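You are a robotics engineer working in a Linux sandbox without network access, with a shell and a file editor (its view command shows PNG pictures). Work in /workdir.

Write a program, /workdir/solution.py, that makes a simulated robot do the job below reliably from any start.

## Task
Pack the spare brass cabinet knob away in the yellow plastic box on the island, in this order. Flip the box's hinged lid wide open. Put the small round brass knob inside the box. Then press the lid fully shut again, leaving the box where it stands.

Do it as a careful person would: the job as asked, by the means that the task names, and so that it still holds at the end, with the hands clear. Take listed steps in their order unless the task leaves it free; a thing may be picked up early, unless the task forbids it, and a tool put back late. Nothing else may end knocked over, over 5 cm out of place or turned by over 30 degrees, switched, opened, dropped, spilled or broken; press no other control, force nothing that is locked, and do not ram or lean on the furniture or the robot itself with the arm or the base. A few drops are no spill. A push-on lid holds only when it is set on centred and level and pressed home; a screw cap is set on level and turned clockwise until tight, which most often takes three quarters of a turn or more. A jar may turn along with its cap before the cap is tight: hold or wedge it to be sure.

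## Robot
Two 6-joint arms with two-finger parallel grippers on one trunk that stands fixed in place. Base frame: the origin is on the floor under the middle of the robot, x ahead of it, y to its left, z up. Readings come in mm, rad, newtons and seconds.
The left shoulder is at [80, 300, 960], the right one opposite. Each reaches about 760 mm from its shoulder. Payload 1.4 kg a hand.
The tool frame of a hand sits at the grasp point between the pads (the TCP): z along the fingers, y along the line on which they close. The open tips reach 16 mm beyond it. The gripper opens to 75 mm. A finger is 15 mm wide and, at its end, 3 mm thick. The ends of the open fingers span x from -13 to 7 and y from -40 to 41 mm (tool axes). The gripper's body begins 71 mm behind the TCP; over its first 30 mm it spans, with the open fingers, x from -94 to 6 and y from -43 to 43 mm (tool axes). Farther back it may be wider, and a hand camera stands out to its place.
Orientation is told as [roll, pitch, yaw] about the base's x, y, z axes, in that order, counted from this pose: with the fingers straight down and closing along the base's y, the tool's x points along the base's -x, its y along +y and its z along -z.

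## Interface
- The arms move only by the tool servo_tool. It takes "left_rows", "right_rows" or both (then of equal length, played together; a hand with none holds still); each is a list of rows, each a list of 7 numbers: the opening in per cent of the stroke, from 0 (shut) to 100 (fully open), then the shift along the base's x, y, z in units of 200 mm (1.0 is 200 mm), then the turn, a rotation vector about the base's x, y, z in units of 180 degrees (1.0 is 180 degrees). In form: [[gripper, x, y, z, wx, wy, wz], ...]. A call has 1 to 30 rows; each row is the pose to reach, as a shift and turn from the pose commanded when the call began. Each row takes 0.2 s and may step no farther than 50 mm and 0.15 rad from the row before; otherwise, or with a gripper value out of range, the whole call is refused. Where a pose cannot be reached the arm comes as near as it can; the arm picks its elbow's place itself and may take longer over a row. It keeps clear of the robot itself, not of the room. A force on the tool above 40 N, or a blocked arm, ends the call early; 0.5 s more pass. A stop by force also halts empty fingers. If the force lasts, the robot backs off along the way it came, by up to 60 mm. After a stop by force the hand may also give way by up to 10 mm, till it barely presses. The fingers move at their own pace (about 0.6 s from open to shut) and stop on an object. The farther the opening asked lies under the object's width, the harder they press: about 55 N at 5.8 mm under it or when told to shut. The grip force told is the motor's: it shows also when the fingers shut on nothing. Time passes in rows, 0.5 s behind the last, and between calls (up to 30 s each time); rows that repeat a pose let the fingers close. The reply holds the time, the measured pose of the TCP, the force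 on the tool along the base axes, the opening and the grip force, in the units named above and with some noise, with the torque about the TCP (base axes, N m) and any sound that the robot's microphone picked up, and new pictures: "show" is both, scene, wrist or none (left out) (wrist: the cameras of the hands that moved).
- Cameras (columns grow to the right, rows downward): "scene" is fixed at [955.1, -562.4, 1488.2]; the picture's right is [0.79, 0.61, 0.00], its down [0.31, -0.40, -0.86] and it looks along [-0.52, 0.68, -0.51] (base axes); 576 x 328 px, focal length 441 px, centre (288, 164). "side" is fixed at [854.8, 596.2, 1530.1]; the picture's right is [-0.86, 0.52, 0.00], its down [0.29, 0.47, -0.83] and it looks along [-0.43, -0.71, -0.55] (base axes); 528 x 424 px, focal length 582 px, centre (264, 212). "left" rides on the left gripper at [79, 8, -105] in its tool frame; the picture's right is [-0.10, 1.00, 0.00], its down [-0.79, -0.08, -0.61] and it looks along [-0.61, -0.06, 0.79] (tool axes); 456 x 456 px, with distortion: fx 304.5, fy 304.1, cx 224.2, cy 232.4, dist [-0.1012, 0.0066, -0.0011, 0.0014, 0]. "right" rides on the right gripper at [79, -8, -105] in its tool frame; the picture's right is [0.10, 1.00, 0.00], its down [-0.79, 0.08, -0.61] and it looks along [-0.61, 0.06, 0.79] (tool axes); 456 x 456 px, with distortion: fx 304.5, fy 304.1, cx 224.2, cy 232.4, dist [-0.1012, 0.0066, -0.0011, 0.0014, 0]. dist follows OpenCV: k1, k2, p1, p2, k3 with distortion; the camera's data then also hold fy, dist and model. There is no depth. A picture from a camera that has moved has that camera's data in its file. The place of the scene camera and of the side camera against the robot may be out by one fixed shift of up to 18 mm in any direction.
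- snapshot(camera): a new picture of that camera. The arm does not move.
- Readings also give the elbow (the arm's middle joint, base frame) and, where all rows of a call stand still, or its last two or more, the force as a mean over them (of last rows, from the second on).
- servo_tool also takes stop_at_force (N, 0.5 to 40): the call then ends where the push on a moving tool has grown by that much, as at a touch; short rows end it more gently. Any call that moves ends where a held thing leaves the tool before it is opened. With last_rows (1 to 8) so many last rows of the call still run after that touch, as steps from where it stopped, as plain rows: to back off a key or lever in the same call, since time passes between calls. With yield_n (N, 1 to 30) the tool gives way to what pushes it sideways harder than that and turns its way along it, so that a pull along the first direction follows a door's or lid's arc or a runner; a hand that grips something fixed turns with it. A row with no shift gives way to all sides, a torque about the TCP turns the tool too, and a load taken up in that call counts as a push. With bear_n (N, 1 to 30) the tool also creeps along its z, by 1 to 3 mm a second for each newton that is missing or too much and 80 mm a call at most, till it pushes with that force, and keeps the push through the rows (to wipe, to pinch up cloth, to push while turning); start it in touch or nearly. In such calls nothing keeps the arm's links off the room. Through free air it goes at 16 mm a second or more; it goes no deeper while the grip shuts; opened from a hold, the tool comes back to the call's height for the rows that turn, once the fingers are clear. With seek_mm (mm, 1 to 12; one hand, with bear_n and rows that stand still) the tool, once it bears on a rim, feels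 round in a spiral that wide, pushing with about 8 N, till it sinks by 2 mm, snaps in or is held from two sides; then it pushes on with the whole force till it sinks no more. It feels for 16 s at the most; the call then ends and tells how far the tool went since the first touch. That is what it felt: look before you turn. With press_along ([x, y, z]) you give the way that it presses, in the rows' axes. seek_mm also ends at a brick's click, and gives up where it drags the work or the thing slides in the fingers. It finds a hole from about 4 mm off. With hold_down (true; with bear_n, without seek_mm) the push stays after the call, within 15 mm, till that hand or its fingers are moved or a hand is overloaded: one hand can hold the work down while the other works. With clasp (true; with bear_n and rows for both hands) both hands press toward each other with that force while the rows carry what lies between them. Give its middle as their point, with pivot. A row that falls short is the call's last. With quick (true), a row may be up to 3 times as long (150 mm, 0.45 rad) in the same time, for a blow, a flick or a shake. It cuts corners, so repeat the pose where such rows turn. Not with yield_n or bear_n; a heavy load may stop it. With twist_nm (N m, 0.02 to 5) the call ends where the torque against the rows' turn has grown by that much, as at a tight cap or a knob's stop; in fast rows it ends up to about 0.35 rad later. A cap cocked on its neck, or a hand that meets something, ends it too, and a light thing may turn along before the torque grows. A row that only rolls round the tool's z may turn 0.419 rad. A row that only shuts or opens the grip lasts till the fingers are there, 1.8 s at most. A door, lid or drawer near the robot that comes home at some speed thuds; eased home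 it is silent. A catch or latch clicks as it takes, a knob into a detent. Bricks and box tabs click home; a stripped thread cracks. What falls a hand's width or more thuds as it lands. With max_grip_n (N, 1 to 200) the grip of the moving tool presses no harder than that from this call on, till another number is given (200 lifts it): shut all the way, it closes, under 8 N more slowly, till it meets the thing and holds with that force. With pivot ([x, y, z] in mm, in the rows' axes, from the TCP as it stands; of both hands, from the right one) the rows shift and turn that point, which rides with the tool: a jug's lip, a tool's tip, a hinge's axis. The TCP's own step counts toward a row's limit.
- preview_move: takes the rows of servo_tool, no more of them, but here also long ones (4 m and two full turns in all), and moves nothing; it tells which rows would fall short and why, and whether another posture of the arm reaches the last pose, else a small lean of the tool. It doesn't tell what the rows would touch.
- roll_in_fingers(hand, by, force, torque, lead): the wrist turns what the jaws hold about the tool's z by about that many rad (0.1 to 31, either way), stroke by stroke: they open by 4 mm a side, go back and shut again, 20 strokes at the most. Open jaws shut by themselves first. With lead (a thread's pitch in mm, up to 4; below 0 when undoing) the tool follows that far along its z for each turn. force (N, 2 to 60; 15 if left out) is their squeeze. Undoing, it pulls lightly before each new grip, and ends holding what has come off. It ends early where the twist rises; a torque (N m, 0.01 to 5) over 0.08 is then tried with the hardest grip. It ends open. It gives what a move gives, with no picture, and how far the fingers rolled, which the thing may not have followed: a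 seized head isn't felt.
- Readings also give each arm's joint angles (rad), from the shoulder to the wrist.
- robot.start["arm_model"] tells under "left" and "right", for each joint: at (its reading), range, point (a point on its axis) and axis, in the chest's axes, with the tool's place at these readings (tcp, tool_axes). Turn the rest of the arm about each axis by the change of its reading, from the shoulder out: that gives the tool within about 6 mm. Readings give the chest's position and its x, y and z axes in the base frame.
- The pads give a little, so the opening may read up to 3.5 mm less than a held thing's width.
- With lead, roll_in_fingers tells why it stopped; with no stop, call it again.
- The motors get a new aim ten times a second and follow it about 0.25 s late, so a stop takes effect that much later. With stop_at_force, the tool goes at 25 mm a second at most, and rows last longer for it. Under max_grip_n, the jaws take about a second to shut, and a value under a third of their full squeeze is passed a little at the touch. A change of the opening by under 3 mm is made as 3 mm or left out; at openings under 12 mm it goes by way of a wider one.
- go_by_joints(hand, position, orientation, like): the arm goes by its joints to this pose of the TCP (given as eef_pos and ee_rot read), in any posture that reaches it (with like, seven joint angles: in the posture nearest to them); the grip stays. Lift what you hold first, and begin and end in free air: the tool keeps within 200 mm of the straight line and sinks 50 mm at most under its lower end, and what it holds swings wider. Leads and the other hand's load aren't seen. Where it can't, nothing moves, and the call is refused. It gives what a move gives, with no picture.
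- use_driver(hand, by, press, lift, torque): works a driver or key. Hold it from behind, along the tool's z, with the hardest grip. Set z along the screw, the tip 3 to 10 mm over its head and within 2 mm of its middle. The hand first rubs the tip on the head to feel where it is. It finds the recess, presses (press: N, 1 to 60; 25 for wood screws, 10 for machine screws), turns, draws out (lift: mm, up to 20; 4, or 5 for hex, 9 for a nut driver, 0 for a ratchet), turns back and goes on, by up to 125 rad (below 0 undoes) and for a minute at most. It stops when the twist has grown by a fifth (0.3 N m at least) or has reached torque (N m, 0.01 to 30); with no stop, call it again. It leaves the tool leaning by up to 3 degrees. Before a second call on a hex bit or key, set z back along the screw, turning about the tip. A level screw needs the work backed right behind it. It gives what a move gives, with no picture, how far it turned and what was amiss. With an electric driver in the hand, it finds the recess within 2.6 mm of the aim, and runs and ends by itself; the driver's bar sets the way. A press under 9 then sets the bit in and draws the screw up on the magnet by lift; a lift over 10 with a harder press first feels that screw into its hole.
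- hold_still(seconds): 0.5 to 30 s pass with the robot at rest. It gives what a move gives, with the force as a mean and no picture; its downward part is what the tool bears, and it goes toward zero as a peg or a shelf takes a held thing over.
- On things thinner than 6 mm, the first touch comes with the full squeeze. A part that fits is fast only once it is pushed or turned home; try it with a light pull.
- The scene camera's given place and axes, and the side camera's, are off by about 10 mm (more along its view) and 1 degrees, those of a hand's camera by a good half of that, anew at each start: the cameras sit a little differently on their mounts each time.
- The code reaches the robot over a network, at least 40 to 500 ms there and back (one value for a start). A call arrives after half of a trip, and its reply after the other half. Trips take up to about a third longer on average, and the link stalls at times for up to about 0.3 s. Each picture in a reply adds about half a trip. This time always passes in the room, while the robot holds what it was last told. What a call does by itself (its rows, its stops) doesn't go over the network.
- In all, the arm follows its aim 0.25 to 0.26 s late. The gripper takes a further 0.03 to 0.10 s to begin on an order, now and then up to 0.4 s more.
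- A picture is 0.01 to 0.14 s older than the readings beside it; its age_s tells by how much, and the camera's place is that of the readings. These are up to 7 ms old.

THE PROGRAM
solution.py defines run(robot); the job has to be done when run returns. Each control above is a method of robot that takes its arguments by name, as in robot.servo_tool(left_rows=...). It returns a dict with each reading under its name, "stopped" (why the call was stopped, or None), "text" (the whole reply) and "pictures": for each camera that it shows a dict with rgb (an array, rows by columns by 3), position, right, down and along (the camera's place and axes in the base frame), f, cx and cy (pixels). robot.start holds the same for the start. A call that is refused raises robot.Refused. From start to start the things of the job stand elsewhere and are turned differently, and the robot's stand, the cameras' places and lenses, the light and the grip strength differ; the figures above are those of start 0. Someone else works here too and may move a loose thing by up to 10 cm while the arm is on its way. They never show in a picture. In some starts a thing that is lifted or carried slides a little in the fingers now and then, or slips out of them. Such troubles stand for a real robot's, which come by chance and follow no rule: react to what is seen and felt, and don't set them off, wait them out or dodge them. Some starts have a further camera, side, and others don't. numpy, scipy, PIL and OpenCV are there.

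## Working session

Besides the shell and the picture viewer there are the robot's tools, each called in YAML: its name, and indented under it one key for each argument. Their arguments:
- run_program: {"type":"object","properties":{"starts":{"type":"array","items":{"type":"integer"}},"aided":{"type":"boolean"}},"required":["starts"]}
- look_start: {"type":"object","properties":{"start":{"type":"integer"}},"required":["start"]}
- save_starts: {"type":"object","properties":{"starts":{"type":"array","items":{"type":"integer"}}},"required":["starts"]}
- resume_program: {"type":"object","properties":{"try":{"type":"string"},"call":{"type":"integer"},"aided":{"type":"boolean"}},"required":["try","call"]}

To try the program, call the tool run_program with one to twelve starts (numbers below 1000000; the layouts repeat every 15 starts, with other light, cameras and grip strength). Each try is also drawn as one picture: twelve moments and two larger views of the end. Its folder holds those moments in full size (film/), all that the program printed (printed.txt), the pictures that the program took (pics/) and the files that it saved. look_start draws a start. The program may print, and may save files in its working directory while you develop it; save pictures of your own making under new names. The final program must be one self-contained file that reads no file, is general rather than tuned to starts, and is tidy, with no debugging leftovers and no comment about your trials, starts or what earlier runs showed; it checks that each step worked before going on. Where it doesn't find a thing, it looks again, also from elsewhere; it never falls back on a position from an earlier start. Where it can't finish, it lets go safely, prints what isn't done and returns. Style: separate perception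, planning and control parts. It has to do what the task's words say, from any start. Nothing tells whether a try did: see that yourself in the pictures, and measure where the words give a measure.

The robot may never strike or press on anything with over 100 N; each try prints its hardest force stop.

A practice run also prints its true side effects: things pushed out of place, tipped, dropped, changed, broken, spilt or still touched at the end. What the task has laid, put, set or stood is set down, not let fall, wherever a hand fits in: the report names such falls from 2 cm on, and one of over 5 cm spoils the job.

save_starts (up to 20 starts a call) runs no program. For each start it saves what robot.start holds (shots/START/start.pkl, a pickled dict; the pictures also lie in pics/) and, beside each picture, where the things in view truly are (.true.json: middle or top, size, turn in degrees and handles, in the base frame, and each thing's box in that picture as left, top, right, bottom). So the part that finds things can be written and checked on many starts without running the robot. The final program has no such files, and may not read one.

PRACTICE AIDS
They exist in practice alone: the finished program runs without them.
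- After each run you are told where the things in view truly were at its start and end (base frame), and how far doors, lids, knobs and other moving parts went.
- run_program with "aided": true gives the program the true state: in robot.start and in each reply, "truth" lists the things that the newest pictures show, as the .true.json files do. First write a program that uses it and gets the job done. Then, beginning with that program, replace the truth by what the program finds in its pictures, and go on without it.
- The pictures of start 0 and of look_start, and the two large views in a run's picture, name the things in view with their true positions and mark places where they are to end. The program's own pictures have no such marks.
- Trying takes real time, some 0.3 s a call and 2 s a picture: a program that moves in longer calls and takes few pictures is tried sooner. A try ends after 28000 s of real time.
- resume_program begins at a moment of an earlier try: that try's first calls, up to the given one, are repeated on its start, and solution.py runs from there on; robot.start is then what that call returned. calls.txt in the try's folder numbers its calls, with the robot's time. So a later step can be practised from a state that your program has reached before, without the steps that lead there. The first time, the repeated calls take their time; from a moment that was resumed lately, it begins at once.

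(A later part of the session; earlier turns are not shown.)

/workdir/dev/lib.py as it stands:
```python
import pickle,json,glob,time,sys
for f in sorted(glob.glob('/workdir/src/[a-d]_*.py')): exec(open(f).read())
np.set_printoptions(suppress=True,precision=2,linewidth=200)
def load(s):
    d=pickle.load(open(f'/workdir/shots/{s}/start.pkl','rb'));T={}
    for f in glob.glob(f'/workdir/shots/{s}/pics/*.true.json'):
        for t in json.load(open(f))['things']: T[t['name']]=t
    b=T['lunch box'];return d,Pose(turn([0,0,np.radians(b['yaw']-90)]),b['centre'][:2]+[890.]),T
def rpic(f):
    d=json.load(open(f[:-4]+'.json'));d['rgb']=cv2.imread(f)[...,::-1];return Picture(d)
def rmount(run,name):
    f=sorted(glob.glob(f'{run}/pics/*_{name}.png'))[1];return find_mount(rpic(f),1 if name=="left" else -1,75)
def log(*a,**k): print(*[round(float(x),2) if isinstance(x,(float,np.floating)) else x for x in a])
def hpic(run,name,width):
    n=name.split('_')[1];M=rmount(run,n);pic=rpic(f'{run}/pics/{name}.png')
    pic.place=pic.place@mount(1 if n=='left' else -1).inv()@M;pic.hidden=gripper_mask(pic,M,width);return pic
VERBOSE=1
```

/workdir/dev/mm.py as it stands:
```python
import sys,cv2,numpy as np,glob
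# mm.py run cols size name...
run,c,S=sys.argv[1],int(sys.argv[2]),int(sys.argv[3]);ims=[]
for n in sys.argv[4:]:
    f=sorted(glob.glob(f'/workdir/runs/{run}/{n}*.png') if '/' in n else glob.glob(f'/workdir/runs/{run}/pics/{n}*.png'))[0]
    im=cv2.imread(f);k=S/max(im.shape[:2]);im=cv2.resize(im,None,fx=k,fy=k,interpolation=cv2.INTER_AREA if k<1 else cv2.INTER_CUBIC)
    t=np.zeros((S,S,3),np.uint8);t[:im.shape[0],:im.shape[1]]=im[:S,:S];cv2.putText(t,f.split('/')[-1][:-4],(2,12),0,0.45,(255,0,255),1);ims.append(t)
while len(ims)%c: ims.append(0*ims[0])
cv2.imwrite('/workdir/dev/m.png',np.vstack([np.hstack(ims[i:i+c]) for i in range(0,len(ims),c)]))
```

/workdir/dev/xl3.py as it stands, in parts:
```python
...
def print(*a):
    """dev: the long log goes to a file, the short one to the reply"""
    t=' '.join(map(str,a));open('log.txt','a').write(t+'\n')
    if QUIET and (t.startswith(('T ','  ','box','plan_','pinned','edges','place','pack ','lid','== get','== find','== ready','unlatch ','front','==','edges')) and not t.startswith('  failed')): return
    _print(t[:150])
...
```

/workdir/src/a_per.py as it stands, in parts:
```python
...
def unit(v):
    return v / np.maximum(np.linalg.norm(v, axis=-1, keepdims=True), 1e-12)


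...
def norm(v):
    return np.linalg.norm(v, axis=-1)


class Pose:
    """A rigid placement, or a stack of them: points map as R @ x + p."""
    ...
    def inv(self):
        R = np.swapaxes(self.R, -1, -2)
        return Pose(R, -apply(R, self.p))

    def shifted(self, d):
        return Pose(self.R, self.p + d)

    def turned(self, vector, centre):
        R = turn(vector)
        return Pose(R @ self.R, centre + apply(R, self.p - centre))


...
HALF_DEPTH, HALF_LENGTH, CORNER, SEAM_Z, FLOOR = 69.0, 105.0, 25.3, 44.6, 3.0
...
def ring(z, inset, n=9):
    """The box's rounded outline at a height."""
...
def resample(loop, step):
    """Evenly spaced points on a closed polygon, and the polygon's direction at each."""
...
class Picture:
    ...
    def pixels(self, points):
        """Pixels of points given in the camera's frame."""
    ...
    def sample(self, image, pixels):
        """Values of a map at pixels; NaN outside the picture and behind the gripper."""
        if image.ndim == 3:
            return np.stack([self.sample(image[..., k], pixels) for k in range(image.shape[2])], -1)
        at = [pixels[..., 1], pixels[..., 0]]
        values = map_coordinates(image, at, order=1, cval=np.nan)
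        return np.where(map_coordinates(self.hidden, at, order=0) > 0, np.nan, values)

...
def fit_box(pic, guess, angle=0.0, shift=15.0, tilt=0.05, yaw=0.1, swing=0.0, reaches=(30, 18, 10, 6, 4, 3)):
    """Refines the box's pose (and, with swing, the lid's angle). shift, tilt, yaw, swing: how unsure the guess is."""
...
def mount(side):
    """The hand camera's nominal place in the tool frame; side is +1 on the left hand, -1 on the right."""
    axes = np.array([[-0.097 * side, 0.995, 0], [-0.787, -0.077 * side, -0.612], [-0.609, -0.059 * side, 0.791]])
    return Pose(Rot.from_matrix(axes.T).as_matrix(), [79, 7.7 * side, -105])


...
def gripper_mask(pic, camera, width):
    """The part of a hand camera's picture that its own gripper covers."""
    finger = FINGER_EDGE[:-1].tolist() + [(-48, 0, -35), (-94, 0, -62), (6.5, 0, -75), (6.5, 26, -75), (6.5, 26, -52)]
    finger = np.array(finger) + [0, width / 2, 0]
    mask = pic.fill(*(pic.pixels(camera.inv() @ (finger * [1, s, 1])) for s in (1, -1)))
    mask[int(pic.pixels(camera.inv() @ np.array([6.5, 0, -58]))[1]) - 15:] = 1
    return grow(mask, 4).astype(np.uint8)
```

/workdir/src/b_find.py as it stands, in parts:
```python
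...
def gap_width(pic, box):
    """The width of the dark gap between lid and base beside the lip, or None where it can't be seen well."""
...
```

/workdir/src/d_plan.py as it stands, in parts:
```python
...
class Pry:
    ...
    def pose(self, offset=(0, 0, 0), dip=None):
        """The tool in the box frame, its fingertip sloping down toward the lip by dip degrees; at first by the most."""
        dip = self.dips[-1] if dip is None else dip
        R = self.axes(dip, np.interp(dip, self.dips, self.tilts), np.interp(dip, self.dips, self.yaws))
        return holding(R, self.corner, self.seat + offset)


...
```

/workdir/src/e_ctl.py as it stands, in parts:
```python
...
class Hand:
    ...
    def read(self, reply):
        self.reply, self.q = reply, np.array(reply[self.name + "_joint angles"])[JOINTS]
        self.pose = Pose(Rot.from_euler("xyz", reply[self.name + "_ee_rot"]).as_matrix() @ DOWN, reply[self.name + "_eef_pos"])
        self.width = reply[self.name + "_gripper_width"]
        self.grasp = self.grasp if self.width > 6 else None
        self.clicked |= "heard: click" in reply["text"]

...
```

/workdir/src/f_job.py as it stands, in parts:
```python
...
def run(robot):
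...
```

View /workdir/runs/076_start100/film.png

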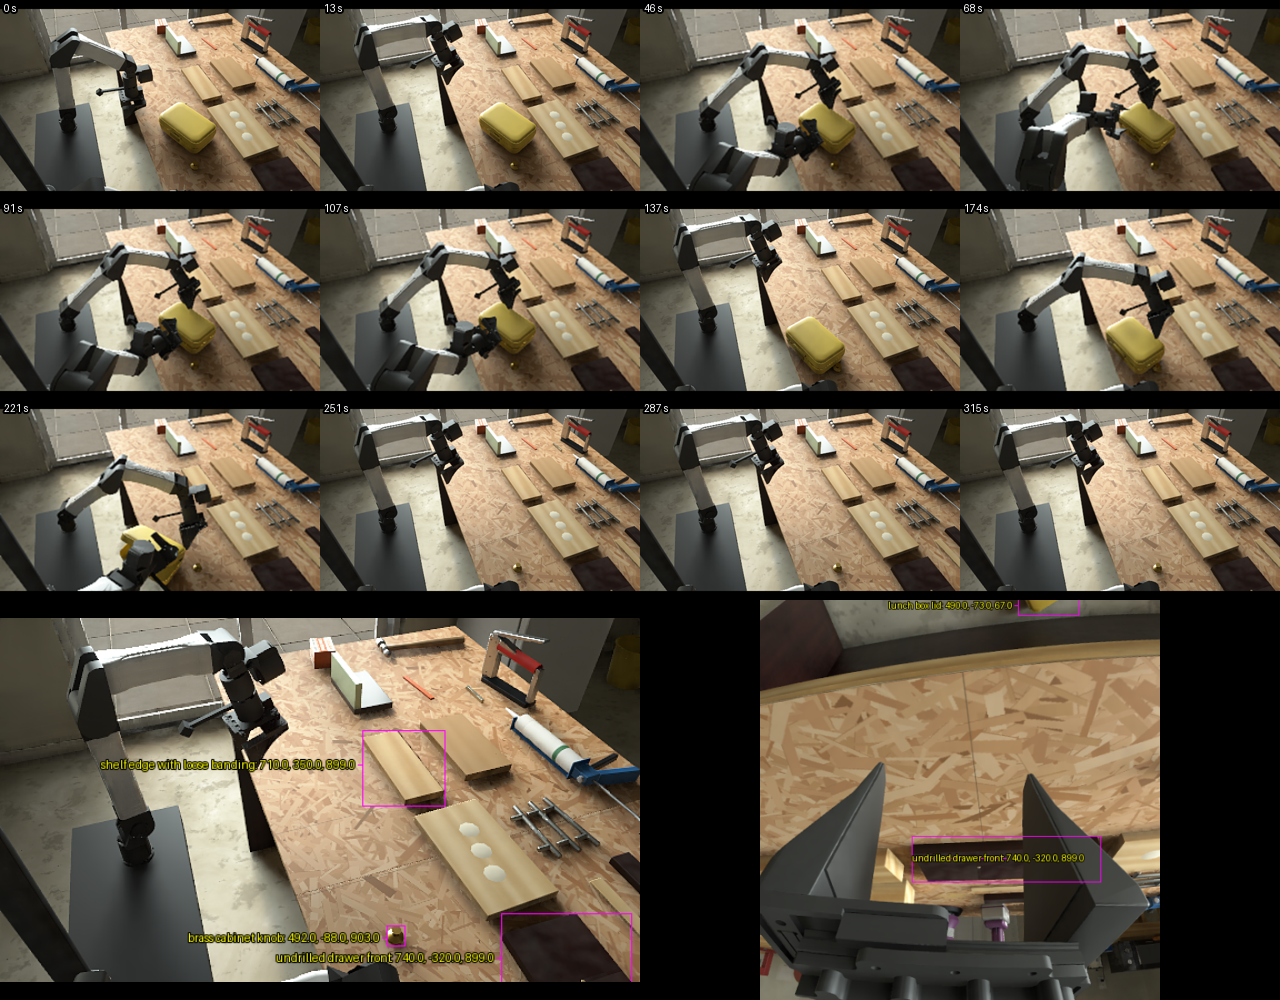

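```bash
cd /workdir; python3 dev/mm.py 076_start100 3 640 028_right 048_right 050_right 103_right 117_right 119_right
```

```text
(no output)
```

View /workdir/dev/m.png

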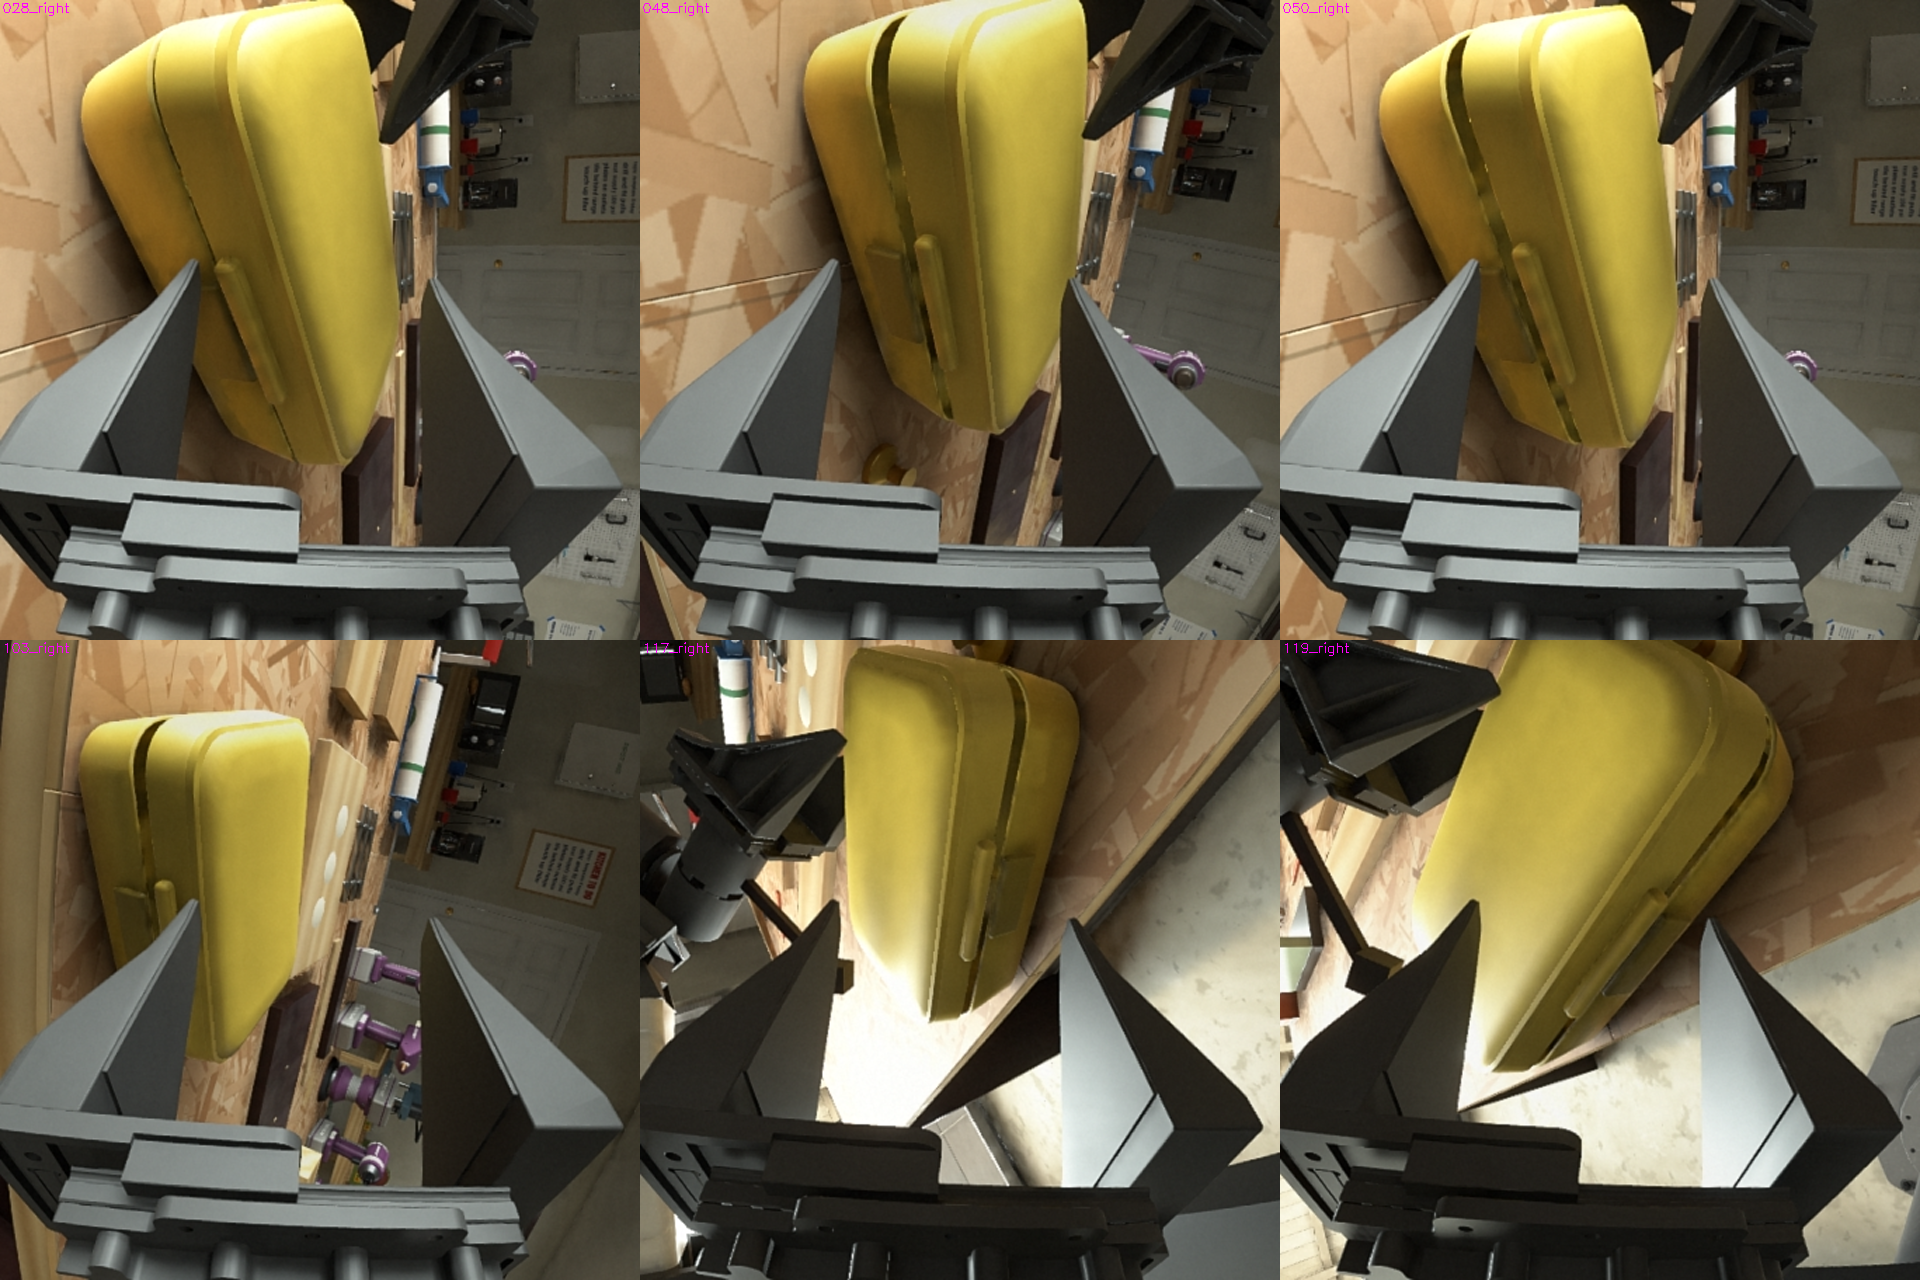

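```bash
cd /workdir; ls runs/076_start100/pics | head -12; cat runs/076_start100/pics/048_right.json | head -c 700; echo; head -c 900 runs/076_start100/pics/048_right.true.json; echo; sed -n 30,33p runs/076_start100/trace.txt | cut -c1-260; sed -n 40,46p runs/076_start100/calls.txt; ls runs | wc -l
```

```text
000_left.json
000_left.png
000_right.json
000_right.png
000_scene.json
000_scene.png
000_side.json
000_side.png
002_left.json
002_left.png
003_right.json
003_right.png
{"position": [315.6, 111.7, 1029.5], "right": [0.5285, 0.1374, 0.8378], "down": [-0.2411, -0.9219, 0.3033], "along": [0.814, -0.3622, -0.454], "f": 304.5, "cx": 224.2, "cy": 232.4, "fy": 304.1, "dist": [-0.1012, 0.0066, -0.0011, 0.0014, 0], "model": "radial", "age_s": 0.045}

78.0 r n3 cmd-pose [-0.4  1.5 -2.2] goal-pose [1.4 1.5 4.8] qc-q [  3  12   3 -21   1  -4] F [-0.2 -2.7  1.8] q [0.82, 0.32, 2.2, -0.56, 1.96, 1.99]  |box -3,-1,1 0d lid 2.4
79.2 r n3 cmd-pose [1.8 1.6 1.3] goal-pose [-1.8 -0.6 -1.4] qc-q [ -3   8  -6 -13  -9  -1] F [-0.7 -0.4 -0.7] q [0.82, 0.33, 2.19, -0.58, 1.96, 1.99]  |box -3,-1,1 0d lid 2.4
80.5 r n3 cmd-pose [-1.3 -2.1  1.4] goal-pose [0.5 0.1 2.2] qc-q [ -4 -13   7  11  -9   4] F [ 2.   2.5 -1. ] q [0.82, 0.32, 2.2, -0.57, 1.95, 1.99]  |box -3,-1,1 0d lid 2.4
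81.7 r n3 cmd-pose [0.8 1.  8.1] goal-pose [-0.7  0.4 -0.1] qc-q [ -1 -12  -6   2  -3   4] F [-0.1 -0.5 -2.7] q [0.82, 0.32, 2.19, -0.56, 1.95, 1.99]  |box -3,-1,1 0d lid 2.4
40 76.2 s servo_tool
41 76.3 s snapshot
42 78.0 s servo_tool
43 79.2 s servo_tool
44 80.5 s servo_tool
45 81.7 s servo_tool
46 81.8 s snapshot
236head: cannot open 'runs/076_start100/pics/048_right.true.json' for reading: No such file or directory
```

```bash
cd /workdir; cat > dev/s51.py <<'E'
exec(open('/workdir/dev/lib.py').read())
import os,re
from multiprocessing import Pool
def log(*a,**k): pass
def one(run):
    if not os.path.exists(run+'/trace.txt'): return []
    s=int(run.split('start')[1]);d,b0,T=load(s%15);out=[];M={}
    tr=[]
    for l in open(run+'/trace.txt'):
        m=re.search(r'\|box (-?\d+),(-?\d+),(-?\d+) (-?\d+)d.* lid (-?[\d.]+)',l)
        if m: tr.append((float(l.split()[0]),*map(float,m.groups())))
    if not tr: return []
    tr=np.array(tr)
    snaps=[float(l.split()[1]) for l in open(run+'/calls.txt') if 'snapshot' in l]
    pics=[f for f in sorted(glob.glob(run+'/pics/*.png')) if '/000_' not in f]
    if len(snaps)!=len(pics): return []
    last=None
    for t,f in zip(snaps,pics):
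        n=f.split('_')[-1][:-4]
        if n not in ('left','right') or t<20: continue
        k=np.searchsorted(tr[:,0],t)-1;_,dx,dy,dz,da,lid=tr[k]
        if not (lid<0.3 or 1.8<lid<3.2) or abs(dz)>3: continue
        b=b0.turned([0,0,np.radians(da)],b0.p).shifted([dx,dy,0])
        j=json.load(open(f[:-4]+'.json'));p=np.array(j['position']);eye=b.inv()@p-[69,0,35]
        if unit(eye)[0]<0.25 or norm(eye)>420: continue
        if last is not None and norm(p-last[0])<6 and abs(lid-last[1])<1: continue
        last=p,lid
        if n not in M: M[n]=rmount(run,n)
        pic=rpic(f);pic.place=pic.place@mount(1 if n=='left' else -1).inv()@M[n];pic.hidden=gripper_mask(pic,M[n],75)
        fit=fit_box(pic,b,0.0)
        if fit and fit.support>0.45: out.append((f,M[n].R,M[n].p,fit.pose.R,fit.pose.p,lid,fit.support))
    return out
if __name__=='__main__':
    runs=[r for r in sorted(glob.glob('runs/*_start*')) if int(r[5:8])>=58]
    with Pool(2) as P: res=sum(P.map(one,runs,1),[])
    pickle.dump(res,open('dev/gaps.pkl','wb'));print(len(runs),len(res),sum(r[5]>1 for r in res))
E
time python3 dev/s51.py 2>&1 | tail -3
```

```text
125 1521 323
real	6m10.869s
user	11m25.112s
sys	0m38.267s
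```

```bash
cd /workdir; cat > dev/s52.py <<'E'
exec(open('/workdir/dev/lib.py').read())
from multiprocessing import Pool
res=pickle.load(open('dev/gaps.pkl','rb'))
def get(r):
    f,MR,Mp,bR,bp,lid,sup=r;n=f.split('_')[-1][:-4];M=Pose(MR,Mp)
    pic=rpic(f);pic.place=pic.place@mount(1 if n=='left' else -1).inv()@M;pic.hidden=gripper_mask(pic,M,75)
    return pic,Pose(bR,bp)
P,D=resample(ring(SEAM_Z,0,13),1.0);N=np.cross(D,[0,0,1]);k=P[:,0]>35;o=np.argsort(P[k,1]-1e-3*P[k,0]*np.sign(P[k,1]));P,N=P[k][o],N[k][o]
ZS=np.arange(30,66,0.5)
def one(r):
    pic,b=get(r);X=P[None]*[1,1,0]+ZS[:,None,None]*[0,0,1]
    c=pic.sample(pic.colour,pic.pixels(pic.place.inv()@b@X));eye=b.inv()@pic.place.p-P
    return gap_width(pic,b),c.astype(np.float16),(unit(eye)*N).sum(1),pic.f[0]/norm(eye),unit(eye)[:,2]
if __name__=='__main__':
    with Pool(2) as Q: o=Q.map(one,res)
    pickle.dump((o,P,ZS),open('dev/strips.pkl','wb'))
    g=np.array([np.nan if x[0] is None else x[0] for x in o]);aj=np.array([r[5]>1 for r in res])
    print(np.isnan(g).sum(),np.nanpercentile(g[~aj],[50,90,99,100]),np.nanpercentile(g[aj],[0,1,3,5,10,50]))
    A=[i for i in np.argsort(g) if aj[i]][:16];B=[i for i in np.argsort(-g) if not aj[i]][:16];T=[]
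    for i in A+B:
        im=cv2.resize(np.nan_to_num(o[i][1].astype(np.float32))[::-1,:,::-1].astype(np.uint8),None,fx=2,fy=1.6)
        cv2.putText(im,res[i][0][5:].replace('_start','_').replace('/pics/',' ')[:12]+' %.2f'%g[i],(2,12),0,0.42,(255,0,255),1);T.append(im)
    cv2.imwrite('dev/m.png',np.vstack([np.hstack(T[k:k+4]) for k in range(0,32,4)]))
E
time python3 dev/s52.py
```

```text
101 [0.3  0.65 1.17 1.77] [0.06 1.18 1.7  2.   2.32 3.4 ]
real	0m18.399s
user	0m32.622s
sys	0m2.414s
```

View /workdir/dev/m.png

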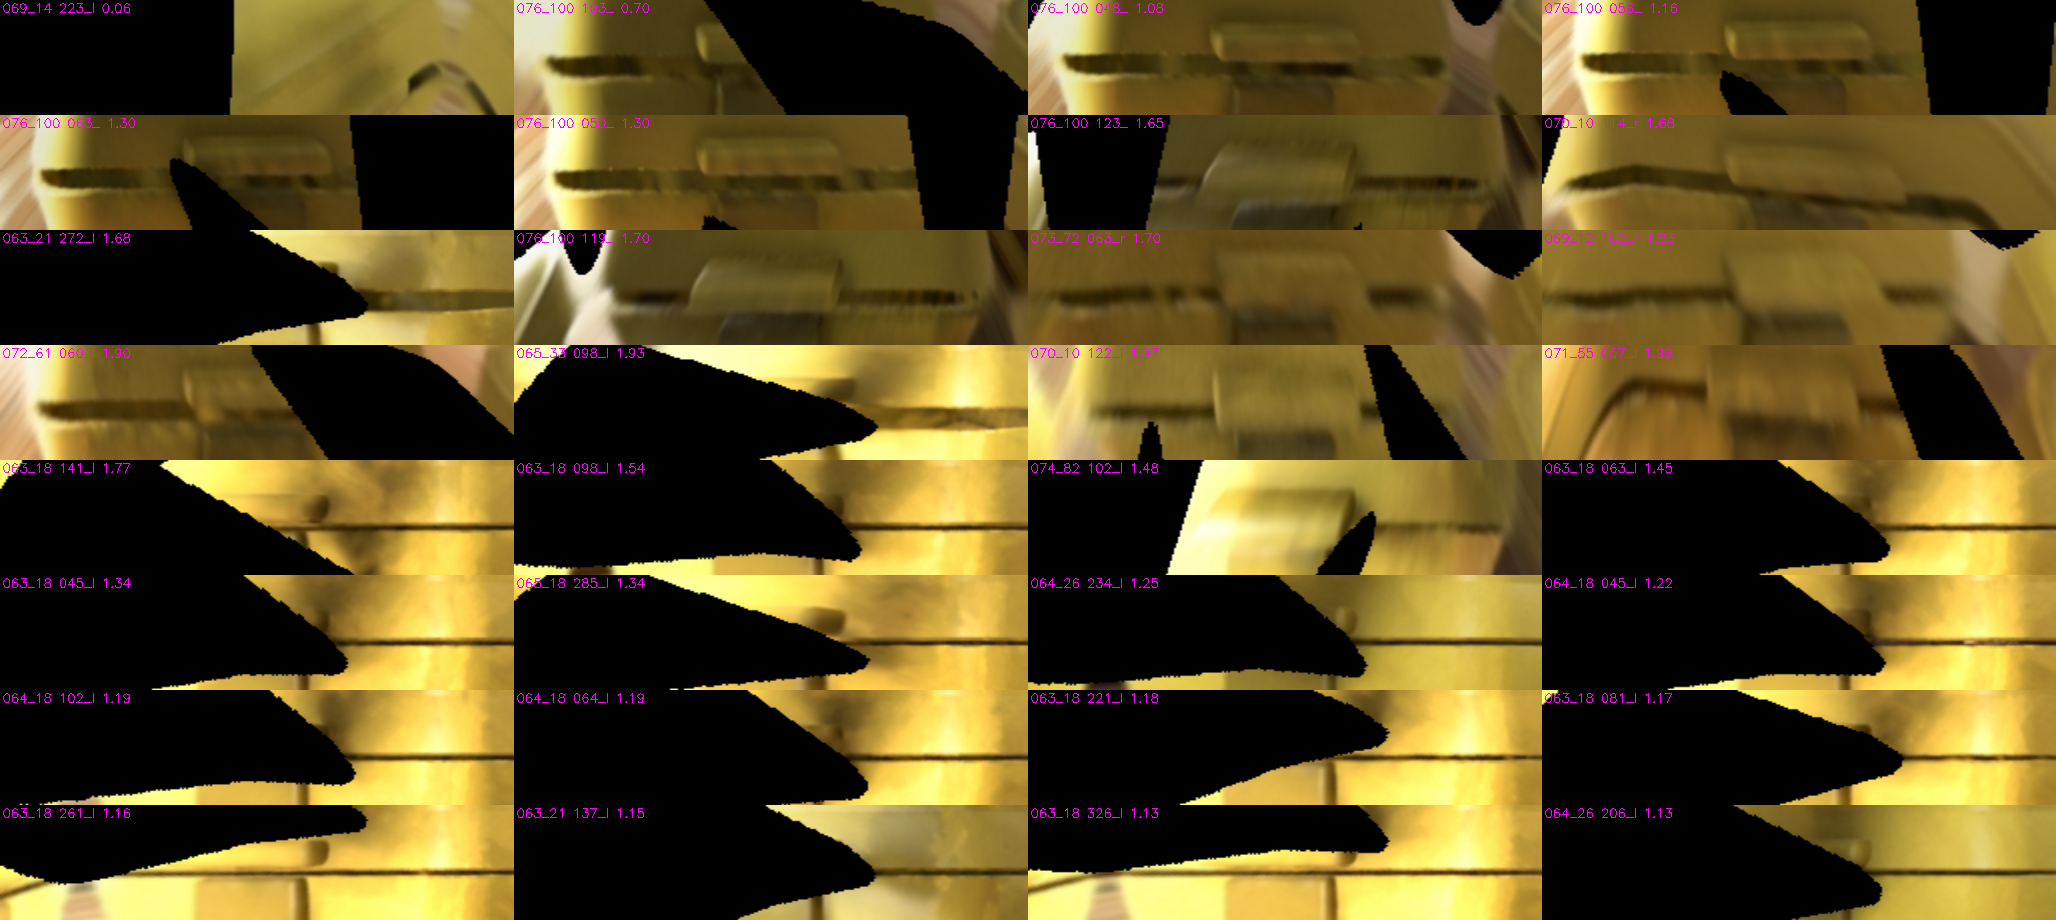

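```bash
cd /workdir; cat > dev/s53.py <<'E'
import pickle,numpy as np,cv2,itertools
np.set_printoptions(suppress=True,precision=2,linewidth=200)
res=pickle.load(open('dev/gaps.pkl','rb'));o,P,ZS=pickle.load(open('dev/strips.pkl','rb'))
aj=np.array([r[5]>1 for r in res]);sup=np.array([r[6] for r in res])
bad=np.array(['069_start14/pics/223' in r[0] for r in res])
def cl(a,n): return cv2.morphologyEx(a,cv2.MORPH_CLOSE,np.ones((n,1),np.uint8)) if n>1 else a
def measure(x,thin,pct,ymax,margin,z0=35,z1=60,sq=0.25,res_=0.4,big=21,sm=1):
    _,c,square,scale,up=x;zi=(ZS>=z0)&(ZS<z1)
    c=c.astype(np.float32)[zi];light=np.sqrt((c[...,0]+8)*(c[...,1]+8))
    use=np.isfinite(light).all(0)&(np.abs(P[:,1])>44)&(np.abs(P[:,1])<ymax)&(square>sq)&(square*scale>res_)
    if use.sum()<15: return np.nan
    light=light[:,use]
    if sm>1: light=cv2.blur(light,(sm,1))
    return np.percentile(np.maximum(margin-cl(light,thin)/cl(light,big),0).sum(0)*0.5,pct)
if __name__=='__main__':
  for thin,pct,ymax,margin in itertools.product((1,4,5,6,7),(50,75,85),(79,98),(0.95,0.9)):
    g=np.array([measure(x,thin,pct,ymax,margin) for x in o]);g[bad]=np.nan
    s,a=np.sort(g[~aj&np.isfinite(g)])[::-1],np.sort(g[aj&np.isfinite(g)])
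    print(thin,pct,ymax,margin,np.isnan(g).sum(),s[[0,1,3,10]],a[[0,1,3,10]],'%.2f %.2f'%(a[0]/s[0],a[3]/s[3]))
E
python3 dev/s53.py | sort -k1,1n | awk '{print $(NF-1), $0}' | sort -rn | head -24
```

```text
2.46 7 50 98 0.9 8 [0.33 0.3  0.18 0.13] [0.81 0.95 1.09 1.34] 2.46 6.16
2.13 6 50 98 0.9 8 [0.46 0.42 0.32 0.25] [0.98 1.   1.22 1.39] 2.13 3.77
1.92 7 50 98 0.95 8 [0.63 0.62 0.4  0.35] [1.21 1.26 1.43 1.71] 1.92 3.53
1.83 5 50 98 0.9 8 [0.56 0.53 0.45 0.4 ] [1.02 1.04 1.22 1.46] 1.83 2.70
1.72 6 50 98 0.95 8 [0.78 0.77 0.63 0.45] [1.34 1.37 1.58 1.81] 1.72 2.51
1.41 5 50 98 0.95 8 [0.95 0.79 0.72 0.59] [1.34 1.41 1.55 1.85] 1.41 2.15
1.33 4 75 98 0.9 8 [1.08 1.01 0.81 0.73] [1.43 1.6  1.63 1.79] 1.33 2.02
1.32 5 75 98 0.9 8 [1.05 0.84 0.66 0.56] [1.38 1.58 1.61 1.73] 1.32 2.45
1.27 4 75 98 0.95 8 [1.48 1.43 1.08 0.96] [1.88 1.95 2.04 2.2 ] 1.27 1.90
1.25 7 75 98 0.9 8 [0.88 0.53 0.51 0.36] [1.1  1.38 1.49 1.62] 1.25 2.92
1.24 6 75 98 0.9 8 [0.97 0.68 0.59 0.46] [1.2  1.54 1.55 1.7 ] 1.24 2.61
1.24 5 75 98 0.95 8 [1.44 1.3  0.97 0.84] [1.78 1.91 1.98 2.13] 1.24 2.04
1.19 4 50 98 0.9 8 [0.88 0.82 0.66 0.59] [1.05 1.05 1.25 1.5 ] 1.19 1.89
1.18 6 75 98 0.95 8 [1.36 1.13 0.92 0.75] [1.61 1.92 1.92 2.08] 1.18 2.10
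1.17 4 50 98 0.95 8 [1.19 1.04 0.87 0.79] [1.39 1.41 1.62 1.89] 1.17 1.86
1.14 7 75 98 0.95 8 [1.29 1.02 0.84 0.68] [1.46 1.78 1.84 2.02] 1.14 2.18
1.08 1 75 98 0.9 8 [1.39 1.27 1.17 1.06] [1.5  1.63 1.69 1.84] 1.08 1.45
1.07 1 75 98 0.95 8 [1.82 1.57 1.51 1.26] [1.95 1.98 2.02 2.23] 1.07 1.34
0.92 1 50 98 0.95 8 [1.54 1.45 1.3  1.15] [1.42 1.45 1.63 1.93] 0.92 1.26
0.88 1 50 98 0.9 8 [1.22 1.2  1.1  0.98] [1.08 1.09 1.29 1.54] 0.88 1.17
0.47 6 50 79 0.95 31 [1.33 0.95 0.8  0.64] [0.62 1.   1.11 1.67] 0.47 1.40
0.47 1 85 98 0.95 8 [4.39 2.27 1.68 1.37] [2.06 2.07 2.17 2.48] 0.47 1.29
0.46 4 50 79 0.95 31 [1.43 1.42 0.94 0.88] [0.66 1.04 1.24 1.74] 0.46 1.32
0.45 4 85 98 0.95 8 [4.38 1.84 1.55 1.18] [1.97 2.05 2.12 2.46] 0.45 1.37
```

```bash
cd /workdir; cat > dev/s54.py <<'E'
exec(open('dev/s53.py').read().split('if __name__')[0])
for thin,pct,ymax,margin,sq,r_ in itertools.product((7,8),(50,62),(98,103),(0.9,0.85),(0.25,0.35),(0.4,0.55)):
    g=np.array([measure(x,thin,pct,ymax,margin,sq=sq,res_=r_) for x in o]);g[bad]=np.nan
    s,a=np.sort(g[~aj&np.isfinite(g)])[::-1],np.sort(g[aj&np.isfinite(g)])
    print('%.2f'%(a[0]/s[0]),thin,pct,ymax,margin,sq,r_,np.isnan(g).sum(),s[[0,1,3,10]],a[[0,1,3,10]])
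g=np.array([measure(x,7,55,98,0.9) for x in o]);g[bad]=np.nan
A=[i for i in np.argsort(g) if aj[i]][:12];B=[i for i in np.argsort(-g) if not aj[i]][:12];T=[]
for i in A+B:
    im=cv2.resize(np.nan_to_num(o[i][1].astype(np.float32))[::-1,:,::-1].astype(np.uint8),None,fx=2,fy=1.6)
    cv2.putText(im,res[i][0][5:].replace('_start','_').replace('/pics/',' ')[:12]+' %.2f %.2f'%(g[i],sup[i]),(2,12),0,0.42,(255,0,255),1);T.append(im)
cv2.imwrite('dev/m.png',np.vstack([np.hstack(T[k:k+4]) for k in range(0,24,4)]))
E
python3 dev/s54.py | sort -rn | head -14
```

```text
12.28 8 50 98 0.85 0.25 0.55 57 [0.04 0.01 0.   0.  ] [0.46 0.58 0.63 0.94]
12.28 8 50 103 0.85 0.25 0.55 33 [0.04 0.04 0.   0.  ] [0.46 0.58 0.82 1.01]
8.16 8 50 98 0.85 0.25 0.4 8 [0.04 0.01 0.   0.  ] [0.3  0.56 0.61 0.9 ]
7.77 8 50 103 0.85 0.25 0.4 7 [0.04 0.   0.   0.  ] [0.29 0.64 0.74 0.92]
7.21 7 50 98 0.85 0.25 0.55 57 [0.09 0.08 0.01 0.  ] [0.64 0.64 0.73 1.07]
7.21 7 50 103 0.85 0.25 0.55 33 [0.09 0.05 0.01 0.  ] [0.64 0.7  0.86 1.09]
5.91 7 50 103 0.85 0.35 0.55 42 [0.12 0.06 0.01 0.  ] [0.69 0.71 0.86 1.09]
5.91 7 50 103 0.85 0.35 0.4 23 [0.12 0.06 0.01 0.  ] [0.69 0.71 0.81 1.05]
5.79 7 50 98 0.85 0.25 0.4 8 [0.09 0.08 0.   0.  ] [0.51 0.62 0.69 1.01]
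5.73 8 50 98 0.85 0.35 0.55 66 [0.08 0.02 0.   0.  ] [0.47 0.58 0.63 0.94]
5.73 8 50 98 0.85 0.35 0.4 26 [0.08 0.03 0.01 0.  ] [0.47 0.56 0.61 0.9 ]
5.73 8 50 103 0.85 0.35 0.55 42 [0.08 0.02 0.   0.  ] [0.47 0.58 0.82 1.01]
5.73 8 50 103 0.85 0.35 0.4 23 [0.08 0.02 0.   0.  ] [0.47 0.66 0.74 0.92]
5.59 7 50 103 0.85 0.25 0.4 7 [0.09 0.02 0.   0.  ] [0.5  0.7  0.8  1.05]
```

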